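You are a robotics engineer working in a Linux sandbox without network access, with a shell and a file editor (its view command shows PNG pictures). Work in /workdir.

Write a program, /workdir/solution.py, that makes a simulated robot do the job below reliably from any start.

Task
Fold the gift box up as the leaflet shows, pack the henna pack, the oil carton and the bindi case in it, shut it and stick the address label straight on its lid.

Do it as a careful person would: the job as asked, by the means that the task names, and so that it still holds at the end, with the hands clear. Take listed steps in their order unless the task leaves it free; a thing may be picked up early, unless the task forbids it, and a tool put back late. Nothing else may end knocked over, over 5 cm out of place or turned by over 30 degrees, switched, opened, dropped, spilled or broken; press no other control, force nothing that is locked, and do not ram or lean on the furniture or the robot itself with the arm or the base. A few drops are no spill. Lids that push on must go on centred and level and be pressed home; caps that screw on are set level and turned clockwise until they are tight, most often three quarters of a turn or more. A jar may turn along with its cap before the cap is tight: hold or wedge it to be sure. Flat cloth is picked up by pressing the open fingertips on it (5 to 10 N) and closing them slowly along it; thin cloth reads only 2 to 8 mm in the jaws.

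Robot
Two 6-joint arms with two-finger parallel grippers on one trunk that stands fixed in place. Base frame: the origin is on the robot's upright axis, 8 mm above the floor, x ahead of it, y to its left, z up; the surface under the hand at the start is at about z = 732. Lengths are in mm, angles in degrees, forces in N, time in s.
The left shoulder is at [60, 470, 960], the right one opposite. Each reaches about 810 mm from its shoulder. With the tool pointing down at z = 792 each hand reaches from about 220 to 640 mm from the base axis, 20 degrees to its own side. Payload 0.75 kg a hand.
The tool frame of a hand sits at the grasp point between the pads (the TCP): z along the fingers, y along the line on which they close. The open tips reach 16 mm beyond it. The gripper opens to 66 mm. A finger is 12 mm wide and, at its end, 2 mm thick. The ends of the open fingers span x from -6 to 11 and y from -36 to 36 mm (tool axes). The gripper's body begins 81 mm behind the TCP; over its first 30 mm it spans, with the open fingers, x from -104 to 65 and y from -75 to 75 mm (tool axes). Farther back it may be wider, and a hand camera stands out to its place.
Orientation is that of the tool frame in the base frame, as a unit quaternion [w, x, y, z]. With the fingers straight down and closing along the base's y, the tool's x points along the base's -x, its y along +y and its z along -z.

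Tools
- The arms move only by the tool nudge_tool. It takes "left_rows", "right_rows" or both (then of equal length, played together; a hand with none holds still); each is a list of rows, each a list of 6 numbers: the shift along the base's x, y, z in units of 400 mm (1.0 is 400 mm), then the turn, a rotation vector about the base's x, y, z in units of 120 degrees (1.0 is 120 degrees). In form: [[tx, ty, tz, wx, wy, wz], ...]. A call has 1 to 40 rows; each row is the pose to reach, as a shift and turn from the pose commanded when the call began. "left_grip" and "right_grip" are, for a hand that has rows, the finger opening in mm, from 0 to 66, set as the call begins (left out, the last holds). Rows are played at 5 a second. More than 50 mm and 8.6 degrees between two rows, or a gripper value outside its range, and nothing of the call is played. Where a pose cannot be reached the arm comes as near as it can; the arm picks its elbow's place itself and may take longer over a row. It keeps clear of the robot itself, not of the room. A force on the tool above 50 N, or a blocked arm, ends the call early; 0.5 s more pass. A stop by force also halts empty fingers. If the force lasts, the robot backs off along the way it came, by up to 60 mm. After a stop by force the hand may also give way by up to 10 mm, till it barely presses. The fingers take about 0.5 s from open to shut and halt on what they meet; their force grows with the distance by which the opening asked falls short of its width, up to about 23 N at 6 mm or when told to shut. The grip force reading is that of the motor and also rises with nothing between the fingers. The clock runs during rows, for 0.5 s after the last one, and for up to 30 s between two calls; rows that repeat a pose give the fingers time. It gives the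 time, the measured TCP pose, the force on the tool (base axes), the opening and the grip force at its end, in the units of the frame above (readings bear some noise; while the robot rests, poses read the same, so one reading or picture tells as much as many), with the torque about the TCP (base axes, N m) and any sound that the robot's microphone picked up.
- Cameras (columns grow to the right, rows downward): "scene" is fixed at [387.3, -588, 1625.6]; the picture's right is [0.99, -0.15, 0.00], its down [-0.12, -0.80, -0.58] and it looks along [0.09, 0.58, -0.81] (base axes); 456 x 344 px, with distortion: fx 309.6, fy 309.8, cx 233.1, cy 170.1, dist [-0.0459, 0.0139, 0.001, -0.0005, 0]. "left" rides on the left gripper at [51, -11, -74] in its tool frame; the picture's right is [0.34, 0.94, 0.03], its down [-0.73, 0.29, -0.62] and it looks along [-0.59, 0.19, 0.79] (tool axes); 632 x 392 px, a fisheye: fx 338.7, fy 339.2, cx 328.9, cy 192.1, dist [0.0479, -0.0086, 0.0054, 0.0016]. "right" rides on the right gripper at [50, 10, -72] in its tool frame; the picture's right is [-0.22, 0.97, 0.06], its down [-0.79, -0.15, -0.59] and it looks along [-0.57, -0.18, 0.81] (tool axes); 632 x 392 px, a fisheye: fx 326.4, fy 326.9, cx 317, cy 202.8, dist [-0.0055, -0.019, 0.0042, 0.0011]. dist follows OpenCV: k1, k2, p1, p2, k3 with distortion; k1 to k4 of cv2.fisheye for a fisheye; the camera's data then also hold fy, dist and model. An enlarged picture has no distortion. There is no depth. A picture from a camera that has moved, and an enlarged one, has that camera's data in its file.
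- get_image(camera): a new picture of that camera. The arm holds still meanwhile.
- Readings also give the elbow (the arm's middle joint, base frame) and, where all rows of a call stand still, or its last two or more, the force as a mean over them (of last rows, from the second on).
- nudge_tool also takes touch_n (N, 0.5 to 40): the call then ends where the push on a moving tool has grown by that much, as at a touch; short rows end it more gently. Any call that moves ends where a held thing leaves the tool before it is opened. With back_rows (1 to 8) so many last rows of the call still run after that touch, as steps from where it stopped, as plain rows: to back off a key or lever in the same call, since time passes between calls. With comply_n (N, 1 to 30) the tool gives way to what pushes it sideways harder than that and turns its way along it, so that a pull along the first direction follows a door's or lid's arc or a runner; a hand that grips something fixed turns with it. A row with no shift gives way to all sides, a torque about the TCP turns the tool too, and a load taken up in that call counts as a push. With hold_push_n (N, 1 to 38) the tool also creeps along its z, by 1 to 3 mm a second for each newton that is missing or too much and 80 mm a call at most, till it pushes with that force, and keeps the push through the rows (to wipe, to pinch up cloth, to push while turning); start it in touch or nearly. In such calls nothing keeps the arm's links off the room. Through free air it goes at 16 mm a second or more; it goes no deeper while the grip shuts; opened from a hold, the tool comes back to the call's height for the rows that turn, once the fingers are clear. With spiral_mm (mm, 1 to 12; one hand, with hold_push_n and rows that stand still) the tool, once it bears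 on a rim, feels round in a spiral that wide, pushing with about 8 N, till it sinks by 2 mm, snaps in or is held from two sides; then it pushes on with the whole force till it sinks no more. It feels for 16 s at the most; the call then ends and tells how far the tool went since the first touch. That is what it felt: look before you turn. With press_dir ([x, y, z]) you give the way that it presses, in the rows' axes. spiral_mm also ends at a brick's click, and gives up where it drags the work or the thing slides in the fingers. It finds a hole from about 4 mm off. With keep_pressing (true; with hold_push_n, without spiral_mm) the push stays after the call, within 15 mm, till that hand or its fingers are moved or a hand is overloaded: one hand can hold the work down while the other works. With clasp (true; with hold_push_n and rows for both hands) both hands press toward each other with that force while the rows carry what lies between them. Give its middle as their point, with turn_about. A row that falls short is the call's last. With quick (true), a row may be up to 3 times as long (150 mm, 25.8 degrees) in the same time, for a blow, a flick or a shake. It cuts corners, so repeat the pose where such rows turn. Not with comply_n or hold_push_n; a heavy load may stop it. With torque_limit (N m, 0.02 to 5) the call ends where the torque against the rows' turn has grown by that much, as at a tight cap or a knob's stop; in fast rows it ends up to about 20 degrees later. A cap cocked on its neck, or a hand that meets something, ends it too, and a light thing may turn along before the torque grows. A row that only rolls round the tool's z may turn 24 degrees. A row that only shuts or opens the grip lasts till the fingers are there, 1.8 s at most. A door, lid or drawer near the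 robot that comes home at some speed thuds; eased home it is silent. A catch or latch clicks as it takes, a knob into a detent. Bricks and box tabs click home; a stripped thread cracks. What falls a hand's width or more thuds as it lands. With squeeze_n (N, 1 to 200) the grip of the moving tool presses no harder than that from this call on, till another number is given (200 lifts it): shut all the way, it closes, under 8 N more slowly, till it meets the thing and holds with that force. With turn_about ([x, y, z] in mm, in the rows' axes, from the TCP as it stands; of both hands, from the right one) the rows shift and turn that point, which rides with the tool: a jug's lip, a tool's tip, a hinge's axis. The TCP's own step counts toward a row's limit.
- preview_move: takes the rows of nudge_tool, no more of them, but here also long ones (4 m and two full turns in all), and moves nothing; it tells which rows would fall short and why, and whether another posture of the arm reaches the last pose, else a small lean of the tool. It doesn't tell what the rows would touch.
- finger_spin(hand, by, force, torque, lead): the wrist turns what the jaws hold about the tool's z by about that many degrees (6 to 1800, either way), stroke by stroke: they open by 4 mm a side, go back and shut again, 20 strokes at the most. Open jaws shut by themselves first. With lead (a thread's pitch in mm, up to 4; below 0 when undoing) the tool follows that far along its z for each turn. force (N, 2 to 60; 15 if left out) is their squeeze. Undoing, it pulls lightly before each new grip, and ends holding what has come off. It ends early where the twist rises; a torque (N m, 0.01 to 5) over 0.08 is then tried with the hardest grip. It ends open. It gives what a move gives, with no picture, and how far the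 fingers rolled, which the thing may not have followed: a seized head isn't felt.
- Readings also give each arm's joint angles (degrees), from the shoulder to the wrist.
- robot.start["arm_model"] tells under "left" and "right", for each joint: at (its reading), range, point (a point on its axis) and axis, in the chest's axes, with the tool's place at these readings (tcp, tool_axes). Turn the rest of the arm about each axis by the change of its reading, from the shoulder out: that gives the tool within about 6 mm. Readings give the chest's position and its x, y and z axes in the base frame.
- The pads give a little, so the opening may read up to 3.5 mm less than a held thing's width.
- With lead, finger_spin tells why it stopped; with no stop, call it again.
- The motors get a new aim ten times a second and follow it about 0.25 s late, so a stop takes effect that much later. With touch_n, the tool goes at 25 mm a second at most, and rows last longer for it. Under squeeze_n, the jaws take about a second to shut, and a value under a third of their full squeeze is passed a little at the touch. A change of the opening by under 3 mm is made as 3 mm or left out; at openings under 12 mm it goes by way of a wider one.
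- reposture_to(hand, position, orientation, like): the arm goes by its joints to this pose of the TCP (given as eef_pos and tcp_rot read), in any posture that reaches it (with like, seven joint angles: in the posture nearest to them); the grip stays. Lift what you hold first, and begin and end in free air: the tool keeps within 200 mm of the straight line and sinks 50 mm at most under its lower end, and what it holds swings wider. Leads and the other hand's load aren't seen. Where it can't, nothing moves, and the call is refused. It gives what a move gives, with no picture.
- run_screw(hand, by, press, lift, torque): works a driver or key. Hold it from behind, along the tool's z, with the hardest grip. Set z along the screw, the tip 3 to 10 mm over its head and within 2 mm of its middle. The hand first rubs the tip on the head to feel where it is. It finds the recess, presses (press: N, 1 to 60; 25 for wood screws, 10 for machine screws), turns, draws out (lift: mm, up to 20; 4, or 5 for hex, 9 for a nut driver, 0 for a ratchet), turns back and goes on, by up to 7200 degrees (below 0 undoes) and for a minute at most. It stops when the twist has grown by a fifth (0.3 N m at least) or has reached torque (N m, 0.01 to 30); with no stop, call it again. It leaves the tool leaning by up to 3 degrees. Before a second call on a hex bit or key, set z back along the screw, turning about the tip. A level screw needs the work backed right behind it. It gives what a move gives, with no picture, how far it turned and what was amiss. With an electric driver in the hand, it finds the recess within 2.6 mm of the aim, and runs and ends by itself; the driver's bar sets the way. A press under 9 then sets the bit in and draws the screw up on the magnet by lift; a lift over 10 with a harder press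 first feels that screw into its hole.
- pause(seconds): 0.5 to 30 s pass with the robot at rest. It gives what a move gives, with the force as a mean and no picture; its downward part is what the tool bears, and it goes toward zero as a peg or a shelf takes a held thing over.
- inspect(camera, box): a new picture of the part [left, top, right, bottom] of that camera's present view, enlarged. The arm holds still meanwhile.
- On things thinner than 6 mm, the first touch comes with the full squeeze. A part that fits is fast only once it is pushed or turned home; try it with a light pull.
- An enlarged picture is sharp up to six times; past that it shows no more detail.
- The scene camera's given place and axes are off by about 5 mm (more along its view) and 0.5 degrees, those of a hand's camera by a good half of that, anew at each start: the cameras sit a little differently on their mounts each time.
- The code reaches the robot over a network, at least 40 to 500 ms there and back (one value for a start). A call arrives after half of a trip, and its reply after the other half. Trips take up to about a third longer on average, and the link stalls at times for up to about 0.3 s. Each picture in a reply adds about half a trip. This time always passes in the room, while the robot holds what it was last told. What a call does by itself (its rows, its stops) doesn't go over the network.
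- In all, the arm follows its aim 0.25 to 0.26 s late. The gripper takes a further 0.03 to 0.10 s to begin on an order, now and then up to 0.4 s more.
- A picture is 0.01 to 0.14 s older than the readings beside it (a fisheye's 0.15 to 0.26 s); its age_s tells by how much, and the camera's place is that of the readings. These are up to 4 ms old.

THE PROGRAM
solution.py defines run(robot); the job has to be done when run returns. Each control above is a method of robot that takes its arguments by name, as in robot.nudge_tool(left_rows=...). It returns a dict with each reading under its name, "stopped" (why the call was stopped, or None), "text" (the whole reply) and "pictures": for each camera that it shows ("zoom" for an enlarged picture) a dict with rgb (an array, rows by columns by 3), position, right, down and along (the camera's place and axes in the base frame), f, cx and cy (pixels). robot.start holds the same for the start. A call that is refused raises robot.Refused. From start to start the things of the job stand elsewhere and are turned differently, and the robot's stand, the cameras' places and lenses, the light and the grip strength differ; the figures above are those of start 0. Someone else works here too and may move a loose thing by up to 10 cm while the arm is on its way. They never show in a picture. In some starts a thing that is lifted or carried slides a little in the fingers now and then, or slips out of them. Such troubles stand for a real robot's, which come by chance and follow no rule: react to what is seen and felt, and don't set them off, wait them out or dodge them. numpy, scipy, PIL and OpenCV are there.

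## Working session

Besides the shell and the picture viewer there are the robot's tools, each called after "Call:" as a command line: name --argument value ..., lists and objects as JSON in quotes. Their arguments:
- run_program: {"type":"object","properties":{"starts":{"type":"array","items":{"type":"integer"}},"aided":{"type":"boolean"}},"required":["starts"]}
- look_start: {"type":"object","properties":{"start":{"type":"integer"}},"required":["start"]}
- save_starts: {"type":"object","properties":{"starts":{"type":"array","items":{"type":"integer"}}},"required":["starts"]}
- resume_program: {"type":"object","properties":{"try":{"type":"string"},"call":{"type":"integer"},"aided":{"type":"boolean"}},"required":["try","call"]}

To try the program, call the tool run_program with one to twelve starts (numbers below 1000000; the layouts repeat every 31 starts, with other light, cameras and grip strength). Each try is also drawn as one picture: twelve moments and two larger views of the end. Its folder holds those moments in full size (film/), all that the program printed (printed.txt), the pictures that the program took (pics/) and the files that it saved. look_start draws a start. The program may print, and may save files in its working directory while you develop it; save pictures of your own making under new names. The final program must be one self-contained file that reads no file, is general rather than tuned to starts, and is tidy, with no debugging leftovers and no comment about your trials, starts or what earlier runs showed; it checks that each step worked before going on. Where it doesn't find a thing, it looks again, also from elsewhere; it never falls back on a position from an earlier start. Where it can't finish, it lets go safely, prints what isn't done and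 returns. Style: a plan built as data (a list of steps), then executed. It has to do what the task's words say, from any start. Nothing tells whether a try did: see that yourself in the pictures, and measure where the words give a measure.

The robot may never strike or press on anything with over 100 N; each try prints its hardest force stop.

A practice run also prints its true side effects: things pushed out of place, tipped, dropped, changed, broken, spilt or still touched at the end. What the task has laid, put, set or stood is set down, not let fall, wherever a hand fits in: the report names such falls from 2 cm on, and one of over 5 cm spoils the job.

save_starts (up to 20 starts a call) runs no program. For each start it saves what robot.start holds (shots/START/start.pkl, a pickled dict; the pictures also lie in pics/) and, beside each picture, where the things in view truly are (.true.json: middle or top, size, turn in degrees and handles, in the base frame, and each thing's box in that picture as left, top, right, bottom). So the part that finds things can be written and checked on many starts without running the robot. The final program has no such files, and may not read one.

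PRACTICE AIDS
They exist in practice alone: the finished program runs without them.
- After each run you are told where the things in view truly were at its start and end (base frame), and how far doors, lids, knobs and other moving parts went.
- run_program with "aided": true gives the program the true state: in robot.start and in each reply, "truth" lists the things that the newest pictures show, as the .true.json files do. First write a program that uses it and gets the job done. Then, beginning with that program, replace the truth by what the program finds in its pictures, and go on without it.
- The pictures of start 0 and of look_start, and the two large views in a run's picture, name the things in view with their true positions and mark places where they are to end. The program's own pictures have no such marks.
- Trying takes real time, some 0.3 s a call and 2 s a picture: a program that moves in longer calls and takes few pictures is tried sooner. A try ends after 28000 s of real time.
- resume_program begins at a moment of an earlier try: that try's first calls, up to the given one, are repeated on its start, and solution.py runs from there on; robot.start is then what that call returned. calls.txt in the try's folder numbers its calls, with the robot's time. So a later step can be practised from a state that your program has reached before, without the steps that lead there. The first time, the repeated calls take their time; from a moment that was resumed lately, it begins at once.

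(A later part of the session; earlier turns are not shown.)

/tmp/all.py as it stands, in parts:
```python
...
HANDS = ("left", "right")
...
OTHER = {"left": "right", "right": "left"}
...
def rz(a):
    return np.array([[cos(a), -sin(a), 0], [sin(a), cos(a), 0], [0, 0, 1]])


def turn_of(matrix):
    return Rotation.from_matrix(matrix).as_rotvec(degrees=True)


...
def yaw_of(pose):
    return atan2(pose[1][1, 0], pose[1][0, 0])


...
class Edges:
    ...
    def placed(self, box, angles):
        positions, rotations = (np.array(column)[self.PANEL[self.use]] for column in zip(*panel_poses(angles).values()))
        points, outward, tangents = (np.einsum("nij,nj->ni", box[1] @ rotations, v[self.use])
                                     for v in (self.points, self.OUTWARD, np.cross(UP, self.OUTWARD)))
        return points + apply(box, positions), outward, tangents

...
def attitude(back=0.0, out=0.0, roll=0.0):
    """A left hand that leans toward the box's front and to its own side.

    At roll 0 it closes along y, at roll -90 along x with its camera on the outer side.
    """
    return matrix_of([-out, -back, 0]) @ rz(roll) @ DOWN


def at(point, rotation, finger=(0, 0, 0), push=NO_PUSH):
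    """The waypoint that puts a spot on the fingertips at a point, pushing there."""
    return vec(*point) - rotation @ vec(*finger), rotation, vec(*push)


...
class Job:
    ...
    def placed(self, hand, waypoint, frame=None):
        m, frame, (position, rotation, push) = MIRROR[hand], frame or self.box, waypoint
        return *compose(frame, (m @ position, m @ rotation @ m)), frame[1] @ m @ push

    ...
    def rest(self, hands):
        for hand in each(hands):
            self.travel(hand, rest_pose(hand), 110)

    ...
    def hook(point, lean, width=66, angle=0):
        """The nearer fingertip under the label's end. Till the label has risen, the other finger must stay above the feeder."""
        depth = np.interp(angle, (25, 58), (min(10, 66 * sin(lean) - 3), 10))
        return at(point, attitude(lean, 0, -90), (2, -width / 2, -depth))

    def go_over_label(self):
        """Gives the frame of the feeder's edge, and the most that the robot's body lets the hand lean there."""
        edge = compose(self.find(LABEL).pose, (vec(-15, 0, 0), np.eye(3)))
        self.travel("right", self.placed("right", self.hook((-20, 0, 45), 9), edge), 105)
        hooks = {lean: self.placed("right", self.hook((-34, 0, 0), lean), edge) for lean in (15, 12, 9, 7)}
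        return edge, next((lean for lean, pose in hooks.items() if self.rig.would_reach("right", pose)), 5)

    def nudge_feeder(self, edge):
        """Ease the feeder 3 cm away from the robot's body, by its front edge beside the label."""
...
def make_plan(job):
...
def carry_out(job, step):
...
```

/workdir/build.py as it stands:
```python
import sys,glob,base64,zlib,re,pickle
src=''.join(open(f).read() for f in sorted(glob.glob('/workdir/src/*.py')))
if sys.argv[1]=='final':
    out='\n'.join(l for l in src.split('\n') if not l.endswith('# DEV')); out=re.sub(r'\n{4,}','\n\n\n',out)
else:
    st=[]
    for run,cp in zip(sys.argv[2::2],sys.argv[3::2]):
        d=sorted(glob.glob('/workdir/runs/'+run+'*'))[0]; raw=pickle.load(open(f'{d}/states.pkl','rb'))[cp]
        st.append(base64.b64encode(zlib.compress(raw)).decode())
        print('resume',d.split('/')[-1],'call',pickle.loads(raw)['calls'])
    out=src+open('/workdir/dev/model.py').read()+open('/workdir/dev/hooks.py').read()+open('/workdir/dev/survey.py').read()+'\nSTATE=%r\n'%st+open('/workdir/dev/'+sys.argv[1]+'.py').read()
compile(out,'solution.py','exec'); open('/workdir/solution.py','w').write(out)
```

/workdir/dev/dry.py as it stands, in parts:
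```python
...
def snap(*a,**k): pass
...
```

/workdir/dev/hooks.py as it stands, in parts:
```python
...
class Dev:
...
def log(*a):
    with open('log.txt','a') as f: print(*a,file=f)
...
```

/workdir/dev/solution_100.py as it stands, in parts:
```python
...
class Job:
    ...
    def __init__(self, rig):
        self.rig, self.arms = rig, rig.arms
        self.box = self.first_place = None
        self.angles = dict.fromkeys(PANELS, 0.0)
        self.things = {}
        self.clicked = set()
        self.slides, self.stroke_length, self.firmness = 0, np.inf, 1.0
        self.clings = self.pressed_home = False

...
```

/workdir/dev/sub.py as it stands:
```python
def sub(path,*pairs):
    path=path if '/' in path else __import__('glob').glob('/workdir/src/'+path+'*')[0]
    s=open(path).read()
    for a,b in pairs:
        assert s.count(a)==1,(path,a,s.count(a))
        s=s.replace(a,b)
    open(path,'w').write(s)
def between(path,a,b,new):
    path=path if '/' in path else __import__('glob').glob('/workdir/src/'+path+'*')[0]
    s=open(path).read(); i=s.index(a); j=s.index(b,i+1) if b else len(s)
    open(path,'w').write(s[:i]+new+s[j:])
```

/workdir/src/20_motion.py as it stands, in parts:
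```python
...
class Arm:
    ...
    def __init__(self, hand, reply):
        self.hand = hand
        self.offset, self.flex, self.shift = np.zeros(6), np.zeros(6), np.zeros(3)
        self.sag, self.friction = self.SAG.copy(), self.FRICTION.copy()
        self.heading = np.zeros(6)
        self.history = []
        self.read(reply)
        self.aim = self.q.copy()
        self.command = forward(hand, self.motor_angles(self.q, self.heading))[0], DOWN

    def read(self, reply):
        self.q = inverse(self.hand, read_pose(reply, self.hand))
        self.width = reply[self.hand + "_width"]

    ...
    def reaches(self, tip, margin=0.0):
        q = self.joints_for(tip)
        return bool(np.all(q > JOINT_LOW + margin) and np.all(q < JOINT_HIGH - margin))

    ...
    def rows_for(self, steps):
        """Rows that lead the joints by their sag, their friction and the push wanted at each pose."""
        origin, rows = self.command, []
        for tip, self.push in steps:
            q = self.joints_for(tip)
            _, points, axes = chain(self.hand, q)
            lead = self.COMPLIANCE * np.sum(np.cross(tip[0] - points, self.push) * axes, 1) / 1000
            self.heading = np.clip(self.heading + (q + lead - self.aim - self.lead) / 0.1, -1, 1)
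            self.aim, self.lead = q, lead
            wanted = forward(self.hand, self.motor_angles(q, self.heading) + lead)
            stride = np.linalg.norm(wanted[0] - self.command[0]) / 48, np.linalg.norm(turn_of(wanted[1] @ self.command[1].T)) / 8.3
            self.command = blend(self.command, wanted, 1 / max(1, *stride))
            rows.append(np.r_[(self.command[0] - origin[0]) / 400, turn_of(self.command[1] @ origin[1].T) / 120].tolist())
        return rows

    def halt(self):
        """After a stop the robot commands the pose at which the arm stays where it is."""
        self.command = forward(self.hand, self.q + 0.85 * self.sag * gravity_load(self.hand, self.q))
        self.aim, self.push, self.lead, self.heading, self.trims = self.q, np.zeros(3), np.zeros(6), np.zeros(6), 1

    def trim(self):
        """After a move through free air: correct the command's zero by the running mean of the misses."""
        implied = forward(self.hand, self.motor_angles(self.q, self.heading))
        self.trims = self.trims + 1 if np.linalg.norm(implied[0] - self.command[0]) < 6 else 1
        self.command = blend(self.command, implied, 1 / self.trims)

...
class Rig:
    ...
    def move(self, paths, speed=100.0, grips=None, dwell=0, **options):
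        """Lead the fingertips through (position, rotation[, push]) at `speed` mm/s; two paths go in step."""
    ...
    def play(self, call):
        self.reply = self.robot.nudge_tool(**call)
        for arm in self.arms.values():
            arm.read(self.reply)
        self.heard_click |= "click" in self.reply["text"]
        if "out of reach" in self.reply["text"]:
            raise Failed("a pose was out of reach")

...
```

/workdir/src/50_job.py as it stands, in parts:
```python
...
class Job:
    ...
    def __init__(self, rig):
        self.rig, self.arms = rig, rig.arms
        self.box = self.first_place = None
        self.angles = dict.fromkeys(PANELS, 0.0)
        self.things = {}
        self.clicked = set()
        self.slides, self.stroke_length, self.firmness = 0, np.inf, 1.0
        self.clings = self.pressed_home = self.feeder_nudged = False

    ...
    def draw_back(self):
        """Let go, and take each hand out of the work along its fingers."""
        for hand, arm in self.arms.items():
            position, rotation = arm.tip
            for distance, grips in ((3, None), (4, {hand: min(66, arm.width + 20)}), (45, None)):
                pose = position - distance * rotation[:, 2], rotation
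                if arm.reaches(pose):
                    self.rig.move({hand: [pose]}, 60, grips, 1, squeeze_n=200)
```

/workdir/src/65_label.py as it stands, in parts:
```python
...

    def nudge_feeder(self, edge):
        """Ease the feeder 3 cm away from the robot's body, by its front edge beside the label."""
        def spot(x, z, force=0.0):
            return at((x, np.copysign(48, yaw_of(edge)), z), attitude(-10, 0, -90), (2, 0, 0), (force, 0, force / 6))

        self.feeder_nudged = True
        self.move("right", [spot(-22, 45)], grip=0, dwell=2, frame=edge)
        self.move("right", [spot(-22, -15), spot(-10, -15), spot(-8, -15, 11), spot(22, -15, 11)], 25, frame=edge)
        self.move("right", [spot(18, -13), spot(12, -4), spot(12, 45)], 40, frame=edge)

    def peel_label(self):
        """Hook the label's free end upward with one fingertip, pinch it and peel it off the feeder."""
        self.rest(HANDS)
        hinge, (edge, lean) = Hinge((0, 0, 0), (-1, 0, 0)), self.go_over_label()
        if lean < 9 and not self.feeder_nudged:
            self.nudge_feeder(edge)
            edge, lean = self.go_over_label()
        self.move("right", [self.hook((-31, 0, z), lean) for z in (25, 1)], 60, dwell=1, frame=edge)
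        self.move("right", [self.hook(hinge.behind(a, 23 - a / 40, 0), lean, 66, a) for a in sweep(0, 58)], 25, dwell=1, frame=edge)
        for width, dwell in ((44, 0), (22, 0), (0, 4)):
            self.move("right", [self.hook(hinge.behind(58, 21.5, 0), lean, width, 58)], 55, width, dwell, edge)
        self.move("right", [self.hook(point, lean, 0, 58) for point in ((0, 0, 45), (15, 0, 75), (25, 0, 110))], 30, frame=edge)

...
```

View /tmp/m.png

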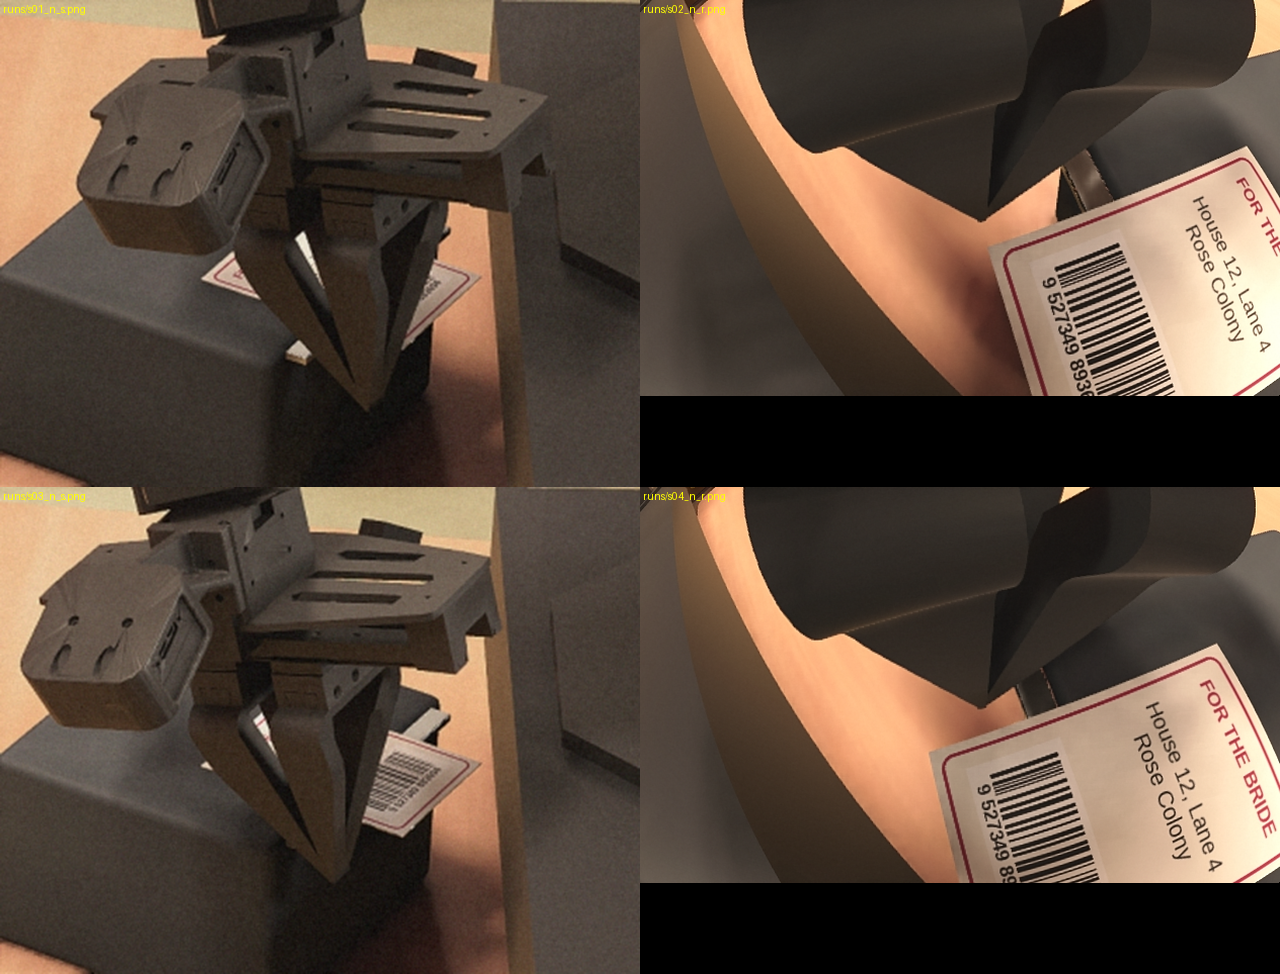

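```bash
cd /workdir && python3 - <<'E'
import json,glob,re
rows=[]
for f in glob.glob('shots/*/pics/000_scene.true.json'):
    n=int(f.split('/')[1]); t=json.load(open(f))
    th=t if isinstance(t,list) else t.get('things',t)
    for o in (th if isinstance(th,list) else th.values()):
        if 'label' in o.get('name','') and 'address' in o['name']: rows.append((round(o['centre'][0]),round(o['centre'][1]),round(o['centre'][2]),o.get('yaw',o.get('turn')),n,n%31))
for r in sorted(rows)[:16]: print(r)
E
grep -n "JOINT_LOW\|JOINT_HIGH" src/10* ; grep -h -i "address label\|feeder" runs/109_start5[258]/printed.txt | head; cat dev/probel.py
```

```text
(233, -447, 814, -121.0, 27, 27)
(242, -374, 811, -79.0, 24, 24)
(262, -412, 817, -79.0, 20, 20)
(264, -469, 810, -81.0, 21, 21)
(273, -430, 813, -88.0, 15, 15)
(292, -421, 819, -111.0, 16, 16)
(292, -421, 819, -111.0, 78, 16)
(292, -371, 810, -116.0, 6, 6)
(296, -378, 820, -118.0, 3, 3)
(297, -369, 811, -123.0, 7, 7)
(319, -390, 808, -98.0, 2, 2)
(322, -452, 813, -86.0, 5, 5)
(340, -368, 820, -106.0, 10, 10)
(341, -351, 825, -93.0, 8, 8)
(366, -395, 819, -92.0, 22, 22)
(367, -391, 818, -120.0, 12, 12)
110:JOINT_LOW = vec(-173, -100, 22, -173, 8, -173)
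111:JOINT_HIGH = vec(173, 68, 174, 173, 123, 173)
Trouble at 'peel the label off its feeder': a pose was out of reach.
Trouble at 'peel the label off its feeder': a hand ran into something.
Trouble at 'peel the label off its feeder': a pose was out of reach.
def experiment(job):
    Dev.quiet=False
    job.rest(HANDS); edge,lean=job.go_over_label(); log(lean)
    y, r = np.copysign(48, yaw_of(edge)), attitude(-12, 0, -90)
    job.move("right", [at((-22, y, 45), r, (2, 0, 0))], grip=0, dwell=2, frame=edge)
    for x,z in ((-22,-12),(-12,-12),(-4,-12),(4,-12),(14,-12),(24,-12),(34,-12)):
        job.move("right", [at((x, y, z), r, (2, 0, 0))], 25, frame=edge)
        log(x,job.unplaced('right',job.arms['right'].tip,edge)[0],Dev.truth.get('label feeder',{}).get('centre'),Dev.truth[LABEL]['centre'])
        if x in(-22,14): snap('n',apply(invert(job.box),edge[0]),110,('scene','right'))
```

```bash
cd /workdir && grep -h "out of reach" runs/*/calls.txt | cut -c1-420 | tail -12; python3 - <<'E'
import pickle
r=pickle.load(open('runs/109_start58/rec.pkl','rb'))
print(type(r),len(r), type(r[0]), r[0].keys() if hasattr(r[0],'keys') else [type(x) for x in r[0]])
E
```

```text
<class 'list'> 595 <class 'dict'> dict_keys(['call', 'o', 'arms', 'hands', 'box'])
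```

```bash
cd /workdir && grep -h "out of reach, app" runs/*/log.txt | sed 's/.*\(\(left\|right\) hand out of reach\)/\1/' | cut -c1-420 | sort | uniq -c | sort -rn | head -20; grep -n "^657\|^661\|^656" runs/109_start55/calls.txt | cut -c1-600; grep -n "^738" runs/109_start58/calls.txt | cut -c1-600
```

```text
      8 right hand out of reach, approached as far as the arm can: row 1 (row ']
      7 left hand out of reach, approached as far as the arm can: row 27 (row ']
      1 right hand out of reach, approached as far as the arm can: row 5 (row 5: the arm would meet the robot's body; short by 8.0 mm and 0.0 degrees)"]
      1 right hand out of reach, approached as far as the arm can: row 5 (row ', 'stops so far: 1, the hardest at 55 N']
      1 right hand out of reach, approached as far as the arm can: row 4 (row 4: the arm would meet the robot's body; short by 16.0 mm and 4.0 degrees)"]
      1 right hand out of reach, approached as far as the arm can: row 22 (row 22: the arm would meet the robot's body; short by 5.0 mm and 1.0 degrees)"]
      1 right hand out of reach, approached as far as the arm can: row 17 (row']
      1 right hand out of reach, approached as far as the arm can: row 12 (row']
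      1 left hand out of reach, approached as far as the arm can: row 28 (row ']
      1 left hand out of reach, approached as far as the arm can: row 1 (row 1']
656:656 1446.6 s nudge_tool
657:657 1449.7 s nudge_tool
661:661 1454.3 s nudge_tool
738:738 1693.8 s nudge_tool
```

```bash
cd /workdir && python3 - <<'E'
exec(open('/workdir/dev/sub.py').read())
between('65','    def nudge_feeder','    def peel_label','''    def nudge_feeder(self, edge, distance):
        """Ease the feeder away from the robot's body, with the open fingers astride its farther front corner."""
        side = np.copysign(1, yaw_of(edge))

        def spot(x, z, force=0.0):
            return at((x - 6, 50 * side, z), rz(28 * side) @ attitude(-6, 0, -90), (2, -33, 0), (force, 0, 0))

        self.move("right", [spot(-12, 45)], grip=66, dwell=2, frame=edge)
        self.move("right", [spot(-12, -14), spot(-2, -14), spot(0, -14, 11), spot(distance, -14, 11)], 25, frame=edge)
        self.move("right", [spot(distance - 12, z) for z in (-14, 45)], 40, frame=edge)

''')
sub('65',('''        if lean < 9 and not self.feeder_nudged:
            self.nudge_feeder(edge)
            edge, lean = self.go_over_label()
''','''        if lean < 9 and self.feeder_leeway > 8:
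            self.nudge_feeder(edge, self.feeder_leeway)
            before, (edge, lean) = edge, self.go_over_label()
            self.feeder_leeway -= np.linalg.norm(edge[0] - before[0])
'''))
sub('50',("self.slides, self.stroke_length, self.firmness = 0, np.inf, 1.0","self.slides, self.stroke_length, self.firmness, self.feeder_leeway = 0, np.inf, 1.0, 38.0"),("self.pressed_home = self.feeder_nudged = False","self.pressed_home = False"))
E
cat > dev/probem.py <<'E'
def experiment(job):
    Dev.quiet=False
    job.rest(HANDS); edge,lean=job.go_over_label(); log(lean)
    job.move("right", [job.hook((-31, 0, 25), lean)], 60, dwell=1, frame=edge)
    L=job.arms['left'].goal
    try:
        job.rig.move({"right":[job.placed("right",job.hook((-31, 0, z), 12),edge) for z in (25,1,40)],"left":[L,(L[0]+(20,0,0),L[1]),(L[0]+(60,0,0),L[1])]},40)
    except Failed: log(job.rig.reply['text'])
    job.arms['right'].halt()
    job.move("right", [job.hook((-31, 0, 60), lean)], 60, dwell=1, frame=edge)
    job.rest(HANDS)
    carry_out(job,make_plan(job)[27]); snap('held')
E
python3 build.py probem 109_start58 s27
```

```text
resume 109_start58 call 691
```

Call:
resume_program --try "109_start58" --call 691 --aided true

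```text
start 58: the program ran to its end; ended at 1710 s after 56 calls; force stops 0; side effects: bk label is still touched; picture: runs/110_start58/film.png
truly, at the start (base frame, mm): gift box middle [228.0, -45.0, 740.0], turned -94.0 degrees; henna pack middle [382.0, 217.0, 755.0], turned 88.0 degrees; gift box inside top [232.0, -46.0, 741.0], turned -94.0 degrees; oil carton middle [445.0, 244.0, 757.0], turned 173.0 degrees; bindi case middle [539.0, 259.0, 754.0], turned 95.0 degrees; address label middle [233.0, -447.0, 814.0], turned -121.0 degrees; gift board middle [460.0, 229.0, 742.0], turned 105.0 degrees; gift box left lid wing middle [389.0, 40.0, 740.0], turned to 0.0 degrees (shut 90.0, open 0.0); gift box left inner wall middle [239.0, 128.0, 740.0], turned to -0.0 degrees (shut 90.0, open 0.0); gift box right back ear middle [298.0, -157.0, 740.0], turned to 0.0 degrees (shut 90.0, open 0.0); gift box left back ear middle [311.0, 57.0, 740.0], turned to 0.0 degrees (shut 90.0, open 0.0); gift box right lid wing middle [377.0, -151.0, 740.0], turned to 0.0 degrees (shut 90.0, open 0.0); gift box left wall top middle [237.0, 99.0, 740.0], turned to -0.0 degrees (shut 90.0, open 0.0); gift box back wall middle [306.0, -50.0, 740.0], turned to -0.0 degrees (shut 90.0, open 0.0); gift box right outer wall middle [221.0, -160.0, 740.0], turned to -0.0 degrees (shut 90.0, open 0.0); gift box lid middle [382.0, -55.0, 740.0], turned to -0.0 degrees (shut 90.0, open 0.0)
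truly, at the end (base frame, mm): gift box middle [381.0, -4.0, 740.0], turned -93.0 degrees; gift box inside top [385.0, -4.0, 741.0], turned -93.0 degrees; address label middle [388.0, -2.0, 835.0], turned -93.0 degrees; gift box lid middle [381.0, -4.0, 791.0], turned to 91.3 degrees (shut 90.0, open 0.0); gift box tuck flap middle [332.0, -1.0, 765.0], turned to 88.2 degrees (shut 90.0, open 0.0); gift box front wall middle [329.0, -1.0, 766.0], turned to 89.2 degrees (shut 90.0, open 0.0); gift box left wall top middle [386.0, 81.0, 794.0], turned to 80.5 degrees (shut 90.0, open 0.0); gift box right wall top middle [376.0, -89.0, 793.0], turned to 89.6 degrees (shut 90.0, open 0.0); gift box back wall middle [432.0, -6.0, 767.0], turned to 91.2 degrees (shut 90.0, open 0.0); gift box left lid wing middle [386.0, 74.0, 772.0], turned to 88.8 degrees (shut 90.0, open 0.0); gift box right lid wing middle [377.0, -81.0, 772.0], turned to 89.2 degrees (shut 90.0, open 0.0); gift box left inner wall middle [385.0, 78.0, 768.0], turned to 98.6 degrees (shut 90.0, open 0.0); gift box right inner wall middle [377.0, -85.0, 767.0], turned to 89.7 degrees (shut 90.0, open 0.0); gift box left outer wall middle [386.0, 85.0, 767.0], turned to 89.5 degrees (shut 90.0, open 0.0); gift box right outer wall middle [376.0, -92.0, 767.0], turned to 89.5 degrees (shut 90.0, open 0.0); gift board middle [462.0, 231.0, 742.0], turned 104.0 degrees
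truly, parts that move: gift box left lid wing turns from 90 (shut) to 0 (open) degrees: 0 at the start, -20.2 to 147 on the way, 88.8 at the end; gift box left inner wall turns from 90 (shut) to 0 (open) degrees: -0 at the start, -0.1 to 109.3 on the way, 98.6 at the end; gift box right back ear turns from 90 (shut) to 0 (open) degrees: 0 at the start, -1.1 to 150.2 on the way, 89.4 at the end; gift box left back ear turns from 90 (shut) to 0 (open) degrees: 0 at the start, -6 to 148.4 on the way, 89.5 at the end; gift box right lid wing turns from 90 (shut) to 0 (open) degrees: 0 at the start, -0.8 to 149.7 on the way, 89.2 at the end; gift box left wall top turns from 90 (shut) to 0 (open) degrees: -0 at the start, -0.5 to 98.8 on the way, 80.5 at the end; gift box back wall turns from 90 (shut) to 0 (open) degrees: -0 at the start, -0 to 109.8 on the way, 91.2 at the end; gift box right outer wall turns from 90 (shut) to 0 (open) degrees: -0 at the start, -0 to 91.5 on the way, 89.5 at the end
```

```bash
cd /workdir && cut -c1-330 runs/110_start58/log.txt | head -70
```

```text
#692 L [-67 375 260] e[-1 -0.5 1.6] F[5 -0 1] w66 | box[381,-4,740] y-3 t0 F=89 B=91 lid=91 flap=88 Lfe=89 Lbe=90 Lo=90 Lt=80 Li=99 Lw=89 Rfe=90 Rbe=89 Ro=90 Rt=90 Ri=90 Rw=89 
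#693 R [-34 -384 260] e[1 1.8 3.1] F[4 1 1] w66 |  
#694 R [-110 -446 194] e[0.8 -0.5 0.4] F[1 -1 1] w66 |  
#695 R [-110 -446 185] e[-0.3 -0.1 1.6] F[1 1 3] w66 |  
#697 R [-118 -374 158] e[0.4 -0.2 -0.6] F[-3 -4 1] w66 |  
#698 R [-118 -374 154] e[1 -0.6 -0 ] F[1 0 2] w66 |  
  match address label [0.91] [78.9  56.67  0.2 ]
#700 R [-121 -451 134] e[1.8 1.3 1.8] F[3 3 1] w66 |  
5
#705 R [-131 -446 97] e[-0.8 -0.3 1.2] F[1 -0 2] w66 |  
#706 L [-7 378 260] e[-61.1 -3 1.7] F[3 -1 1] w66 R [-130 -446 109] e[-1.5 -0.3 -11.3] F[3 -0 0] w66 |  ['right hand out of reach, approached as far as the arm can: row 1 (row ']
clock: 1629.7
left_eef_pos: [329.7, 371.6, 1019.3]
left_tcp_rot: [0.004, 0.184, 0.982, -0.031]
left_contact_force: [2.9, -1.3, 0.9]
left_ft_torque: [-0.05, -0.06, -0.04]
left_width: 65.8
left_gripper_force: 0.0
left_joint angles: [17.7, -13.6, 0.0, 112.6, 3.5, 80.1, -4.1]
left_elbow: [47.9, 474.1, 1265.9]
right_eef_pos: [222.6, -441.9, 852.1]
right_tcp_rot: [0.007, -0.482, 0.876, -0.035]
right_contact_force: [2.5, -0.4, 0.0]
right_ft_torque: [0.03, 0.05, 0.08]
right_width: 65.8
right_gripper_force: 0.1
right_joint angles: [14.3, -21.9, 0.0, 156.1, -5.3, 44.1, -39.6]
right_elbow: [4.9, -484.1, 1261.1]
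right hand out of reach, approached as far as the arm can: row 1 (row 1: the arm would meet the robot's body; short by 2.0 mm and 4.0 degrees)
left joints allow a turn about the tool's z of: [170.0, -170.0]
right joints allow a turn about the tool's z of: [110.0, 0.0]
chest position: [-0.1, -0.1, 960.0]
chest axes: [[1.0, 0.0, 0.0], [0.0, 1.0, 0.0], [0.0, 0.0, 1.0]]
#707 R [-131 -446 132] e[-2.8 -1 0.1] F[-1 1 -3] w66 |  
#708 L [-67 375 262] e[-63 -1.4 6.7] F[4 -1 1] w66 |  
#709 R [-34 -384 260] e[-2.6 -1.4 -3.6] F[-3 -3 -2] w66 |  
#710 L [-67 375 262] e[-64 -0.9 6.1] F[5 -0 2] w66 |  
#711 R [-34 -384 260] e[-2.8 -0.5 -3.5] F[-4 -2 -2] w66 |  
#712 R [-110 -446 195] e[-1.7 0.3 -2 ] F[-0 0 2] w66 |  
#713 R [-110 -446 186] e[-2.8 -0.1 -2.1] F[1 1 1] w66 |  
#715 R [-118 -374 158] e[-1.9 -0.9 -1.3] F[-4 -2 1] w66 |  
#716 R [-118 -374 154] e[-2 -1.5 -0.8] F[-1 -1 2] w66 |  
  match address label [0.91] [78.94 56.76  0.2 ]
#718 R [-121 -451 134] e[-2.1 0.2 -0.5] F[3 2 0] w66 |  
#723 R [-93 -392 113] e[-3.6 -0.9 -2.9] F[-3 -2 1] w66 |  
#724 R [-49 -415 54] e[1.3 6.1 -0.5] F[-10 9 -2] w66 |  
#725 R [-60 -410 113] e[-1.8 -1.1 -0.5] F[-0 -1 -3] w66 |  
#726 R [-125 -454 186] e[-1.5 -0.5 0.1] F[3 2 -1] w66 |  
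#727 R [-125 -454 186] e[-1.5 -0.9 -0 ] F[4 1 0] w66 |  
#729 R [-65 -501 164] e[-3.3 -0.8 -2.4] F[-4 0 -1] w66 |  
#730 R [-65 -501 160] e[-3.7 -0.9 -2.1] F[1 1 2] w66 |  
  match address label [0.88] [78.44 55.35  0.2 ]
#732 R [-91 -453 119] e[-2 -1 -0.5] F[4 0 1] w66 |  
#734 R [-99 -447 75] e[-3.8 -1.6 -2.5] F[1 -0 2] w66 |  
#735 R [-84 -459 92] e[-1.7 0.4 -0.4] F[-1 0 -3] w66 |  
#736 R [-92 -452 89] e[-1.5 -1.1 -0.7] F[4 1 -1] w44 |  
#737 R [-101 -446 86] e[-1.9 -1.2 -0.6] F[4 1 -1] w22 |  
#738 R [-109 -439 83] e[-2.3 -0.8 -0.5] F[4 1 0] w0 |  
#739 R [-80 -462 175] e[-3.4 0.4 0.3] F[-0 1 -3] w0 |  
#740 R [-0 -0 161] e[-4.6 -2.1 -1.2] F[-2 -7 0] w0 |  
#741 R [-0 -0 110] e[-2.8 -0.4 -0.4] F[1 1 1] w0 |  
#742 L [45 105 140] e[-67.1 -2.2 4.3] F[-4 2 1] w66 GAP 6 fin-1/mount |  
#744 L [90 85 150] e[-66.7 -0.8 4.3] F[-5 4 0] w66 |  
#746 L [-15 175 125] e[-65.1 -2.2 5.6] F[4 -3 -1] w66 |  
  in hand [0.55 0.79] [-4.9   1.55 -0.44] [-0.    3.83  0.15]
  snap 1 held box[381, -4, 740] y-3 t0 F=89 B=91 lid=91 flap=88 Lfe=89? Lbe=90? Lo=90? Lt=80 Li=99 Lw=89 Rfe=90? Rbe=89? Ro=90? Rt=90 Ri=90 Rw=89
END box[381, -4, 740] y-3 t0 F=89 B=91 lid=91 flap=88 Lfe=89? Lbe=90? Lo=90? Lt=80 Li=99 Lw=89 Rfe=90? Rbe=89? Ro=90? Rt=90 Ri=90 Rw=89
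```

```bash
cd /workdir && python3 - <<'E'
exec(open('/workdir/dev/sub.py').read())
sub('20',('''        origin, rows = self.command, []
        for tip, self.push in steps:''','''        origin, self.commands = self.command, []
        for tip, self.push in steps:'''),
('''            rows.append(np.r_[(self.command[0] - origin[0]) / 400, turn_of(self.command[1] @ origin[1].T) / 120].tolist())
        return rows
''','''            self.commands.append(self.command)
        return [np.r_[(p - origin[0]) / 400, turn_of(r @ origin[1].T) / 120].tolist() for p, r in self.commands]
'''),
('''        self.history = []
        self.read(reply)''','''        self.history, self.commands = [], []
        self.read(reply)'''),
('''    def trim(self):''','''    def cut_short(self, row):
        """The call ended at that row, as the other hand fell short."""
        self.command, self.aim, self.push = self.commands[row - 1], self.q, np.zeros(3)

    def trim(self):'''),
('''        if "out of reach" in self.reply["text"]:
            raise Failed''','''        short = dict(re.findall(r"(left|right) hand out of reach\\D*(\\d+)", self.reply["text"]))
        if short:
            for hand, arm in self.arms.items():
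                if hand in short:
                    arm.halt()
                elif hand + "_rows" in call:
                    arm.cut_short(int(short[OTHER[hand]]))
            raise Failed'''))
sub('50',('''                if arm.reaches(pose):
                    self.rig.move({hand: [pose]}, 60, grips, 1, squeeze_n=200)
''','''                if arm.reaches(pose):
                    with contextlib.suppress(Failed):
                        self.rig.move({hand: [pose]}, 60, grips, 1, squeeze_n=200)
            arm.trim()
'''))
E
grep -n "def play\|Rig.play\|_play" -r dev/*.py | head; python3 build.py probem 109_start55 s27
```

```text
dev/dry.py:25:def _play(self,call):
dev/dry.py:48:Arm.rows_for=_rows; Rig.play=_play; _reaches=Arm.reaches
dev/hooks.py:30:_play=Rig.play
dev/hooks.py:31:def play(self,call):
dev/hooks.py:32:    try: return _play(self,call)
dev/hooks.py:47:Rig.play=play
dev/solution_098.py:350:    def play(self, call):
dev/solution_100.py:350:    def play(self, call):
dev/t16.py:4:def _play(self,call):
dev/t16.py:12:Rig.play=_play
resume 109_start55 call 642
```

Call:
resume_program --try "109_start55" --call 642 --aided true

```text
start 55: the program ran to its end; ended at 1526 s after 56 calls; force stops 0; side effects: bk label is still touched; picture: runs/111_start55/film.png
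truly, at the start (base frame, mm): gift box middle [281.0, 26.0, 737.0], turned -84.0 degrees; henna pack middle [400.0, 220.0, 753.0], turned -1.0 degrees; gift box inside top [285.0, 26.0, 739.0], turned -84.0 degrees; oil carton middle [406.0, 306.0, 755.0], turned -24.0 degrees; bindi case middle [411.0, 381.0, 752.0], turned -44.0 degrees; address label middle [242.0, -374.0, 811.0], turned -79.0 degrees; gift board middle [404.0, 321.0, 740.0], turned -175.0 degrees; gift box right back ear middle [367.0, -73.0, 737.0], turned to 0.0 degrees (shut 90.0, open 0.0); gift box back wall middle [359.0, 34.0, 737.0], turned to -0.0 degrees (shut 90.0, open 0.0); gift box right outer wall middle [292.0, -88.0, 737.0], turned to -0.0 degrees (shut 90.0, open 0.0); gift box right lid wing middle [444.0, -55.0, 737.0], turned to 0.0 degrees (shut 90.0, open 0.0); gift box right wall top middle [295.0, -118.0, 737.0], turned to -0.0 degrees (shut 90.0, open 0.0); gift box lid middle [434.0, 41.0, 737.0], turned to -0.0 degrees (shut 90.0, open 0.0); gift box left inner wall middle [264.0, 199.0, 737.0], turned to -0.0 degrees (shut 90.0, open 0.0); gift box right inner wall middle [298.0, -147.0, 737.0], turned to -0.0 degrees (shut 90.0, open 0.0); gift box right front ear middle [215.0, -88.0, 737.0], turned to -0.0 degrees (shut 90.0, open 0.0)
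truly, at the end (base frame, mm): gift box middle [386.0, 5.0, 737.0], turned -90.0 degrees; address label middle [396.0, 4.0, 827.0], turned -90.0 degrees; gift box lid middle [386.0, 5.0, 788.0], turned to 91.4 degrees (shut 90.0, open 0.0); gift box tuck flap middle [337.0, 5.0, 763.0], turned to 88.0 degrees (shut 90.0, open 0.0); gift box front wall middle [334.0, 5.0, 764.0], turned to 89.3 degrees (shut 90.0, open 0.0); gift box left wall top middle [385.0, 90.0, 790.0], turned to 92.0 degrees (shut 90.0, open 0.0); gift box right wall top middle [386.0, -80.0, 790.0], turned to 94.8 degrees (shut 90.0, open 0.0); gift box back wall middle [437.0, 5.0, 764.0], turned to 91.1 degrees (shut 90.0, open 0.0); gift box left lid wing middle [386.0, 83.0, 769.0], turned to 88.8 degrees (shut 90.0, open 0.0); gift box right lid wing middle [387.0, -72.0, 769.0], turned to 90.2 degrees (shut 90.0, open 0.0); gift box right inner wall middle [386.0, -76.0, 764.0], turned to 84.4 degrees (shut 90.0, open 0.0); gift box right front ear middle [356.0, -80.0, 763.0], turned to 89.4 degrees (shut 90.0, open 0.0); gift box left outer wall middle [385.0, 94.0, 764.0], turned to 89.5 degrees (shut 90.0, open 0.0); gift box right outer wall middle [386.0, -83.0, 764.0], turned to 89.5 degrees (shut 90.0, open 0.0); gift board middle [404.0, 321.0, 740.0], turned -175.0 degrees; label feeder middle [312.0, -360.0, 773.0], turned -71.0 degrees
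truly, parts that move: gift box right back ear turns from 90 (shut) to 0 (open) degrees: 0 at the start, -1 to 154.3 on the way, 89.4 at the end; gift box back wall turns from 90 (shut) to 0 (open) degrees: -0 at the start, -0 to 108.8 on the way, 91.1 at the end; gift box right outer wall turns from 90 (shut) to 0 (open) degrees: -0 at the start, -0.2 to 91.3 on the way, 89.5 at the end; gift box right lid wing turns from 90 (shut) to 0 (open) degrees: 0 at the start, -0.6 to 151.1 on the way, 90.2 at the end; gift box right wall top turns from 90 (shut) to 0 (open) degrees: -0 at the start, -0 to 99.1 on the way, 94.8 at the end; gift box lid turns from 90 (shut) to 0 (open) degrees: -0 at the start, -1.3 to 91.5 on the way, 91.4 at the end; gift box left inner wall turns from 90 (shut) to 0 (open) degrees: -0 at the start, -0 to 110.7 on the way, 87.2 at the end; gift box right inner wall turns from 90 (shut) to 0 (open) degrees: -0 at the start, -0 to 110.6 on the way, 84.4 at the end
```

```bash
cd /workdir && grep -v "^left\|^right\|^chest" runs/111_start55/log.txt | cut -c1-200 | sed -n 9,48p
```

```text
5
#656 R [-156 -381 100] e[-0.9 -1.1 -1.7] F[0 1 2] w66 |  
#657 L [-56 377 260] e[0 0 0] F[-4 1 -2] w66 R [-156 -381 90] e[0 0 0] F[1 -1 2] w66 |  ['right hand out of reach, approached as far as the arm can: row 3 (row ']
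clock: 1446.2
#658 R [-156 -381 135] e[-1.3 0.6 0.3] F[-1 2 -2] w66 |  
#659 L [-61 376 263] e[0 0.9 0.3] F[3 0 1] w66 |  
#660 R [-55 -384 263] e[-1.9 -0.7 -3.9] F[-3 -1 -1] w66 |  
#661 L [-61 376 263] e[-0.3 0.9 0.1] F[5 -1 1] w66 |  
#662 R [-55 -384 263] e[-1.9 -0.7 -4 ] F[-4 -2 -2] w66 |  
#663 R [-131 -399 212] e[-2.4 -0.3 -3.3] F[0 -0 2] w66 |  
#664 R [-131 -399 192] e[-3 -0.8 -2.8] F[1 1 2] w66 |  
#666 R [-134 -315 176] e[-1.9 -0.6 -2.5] F[-3 -3 -0] w66 |  
#667 R [-134 -315 175] e[-1.1 0.4 -1.8] F[0 -0 2] w66 |  
  match address label [1.] [78.15 55.5   0.2 ]
#669 R [-144 -378 139] e[-2.3 0 -0.7] F[1 2 0] w66 |  
#674 R [-134 -443 116] e[-2.2 -0.9 -3.5] F[-3 0 -1] w66 |  
#675 R [-85 -434 57] e[-3 -3.1 -2.1] F[-14 -6 3] w66 |  
#676 R [-96 -436 116] e[0.1 -0.8 -0.6] F[-1 -1 -2] w66 |  
#677 R [-129 -368 193] e[-2.4 -0.6 -2.5] F[-2 -3 -1] w66 |  
#678 R [-129 -368 193] e[-2.3 -0.9 -2.5] F[-3 -2 -1] w66 |  
#680 R [-131 -300 166] e[-1.8 -1.1 -2.8] F[-3 -4 1] w66 |  
#681 R [-131 -300 163] e[-1.8 -1.1 -2.5] F[-1 -1 2] w66 |  
  match address label [0.99] [78.11 55.35  0.2 ]
#683 R [-117 -379 118] e[-2 -0.3 -0.5] F[2 2 -1] w66 |  
#685 R [-126 -382 75] e[-4 -1.9 -4.2] F[-0 -1 2] w66 |  
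#686 R [-108 -376 92] e[-1.4 -0.7 -1.6] F[-3 0 0] w66 |  
#687 R [-118 -379 89] e[-1.4 -0.8 -1.2] F[3 1 -2] w44 |  
#688 R [-128 -382 86] e[-1.3 -1.2 -1 ] F[3 1 -1] w22 |  
#689 R [-138 -386 83] e[-0.7 -1.1 -0.8] F[3 0 -0] w0 |  
#690 R [-103 -374 175] e[-2.1 -0.3 -0.1] F[-0 0 -2] w0 |  
#691 R [-0 -0 158] e[-3.7 -0.1 -0.2] F[-2 -6 0] w0 |  
#692 R [-0 -0 110] e[-2.8 -0.3 -1.6] F[1 -0 3] w0 |  
#693 L [45 105 140] e[-0.6 1.3 0.1] F[-6 4 -0] w66 |  
#695 L [90 85 150] e[0 0.9 0.9] F[-8 6 -0] w66 |  
#697 L [-15 175 125] e[-0.1 0.3 0.5] F[4 -3 -3] w66 |  
  in hand [0.83 0.85] [ 0.38 -0.06 -1.27] [-0.    3.83  0.27]
  snap 1 held box[386, 5, 737] y0 t0 F=89 B=91 lid=91 flap=88 Lfe=89? Lbe=89? Lo=90? Lt=92 Li=87 Lw=89 Rfe=89? Rbe=89? Ro=90? Rt=95 Ri=84 Rw=90
END box[386, 5, 737] y0 t0 F=89 B=91 lid=91 flap=88 Lfe=89? Lbe=89? Lo=90? Lt=92 Li=87 Lw=89 Rfe=89? Rbe=89? Ro=90? Rt=95 Ri=84 Rw=90
```

```bash
cd /workdir && python3 build.py final && wc solution.py && awk 'length>140' solution.py | wc -l && python3 -m pyflakes solution.py 2>&1 | head; grep -n "DEV\|log(\|open(\|pickle\|truth" solution.py | head; cp solution.py dev/solution_112.py; python3 -c "
import ast,re,collections
s=open('solution.py').read(); t=ast.parse(s)
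names=collections.Counter(re.findall(r'[A-Za-z_]\w*',s))
for n in ast.walk(t):
    if isinstance(n,(ast.FunctionDef,ast.ClassDef)) and names[n.name]<2: print('unused',n.name)
    if isinstance(n,ast.Name) and isinstance(n.ctx,ast.Store) and names[n.id]<2: print('unused',n.id)
    if isinstance(n,ast.Attribute) and isinstance(n.ctx,ast.Store) and names[n.attr]<2: print('unused',n.attr)
"
```

```text
 1923 12044 98488 solution.py
0
python3.13: No module named pyflakes
458:        pink = np.log(self.smooth() + 12) @ np.float32([0.3, -1, 0.7])
465:        tint = np.log(self.smooth() + 12) @ np.float32([[1, 0], [-1, -1], [0, 1]])
740:    levels = np.log(view.smooth() + 12)
754:    levels = np.where(view.fingers, np.nan, np.moveaxis(np.log(view.smooth() + 12), -1, 0))
```

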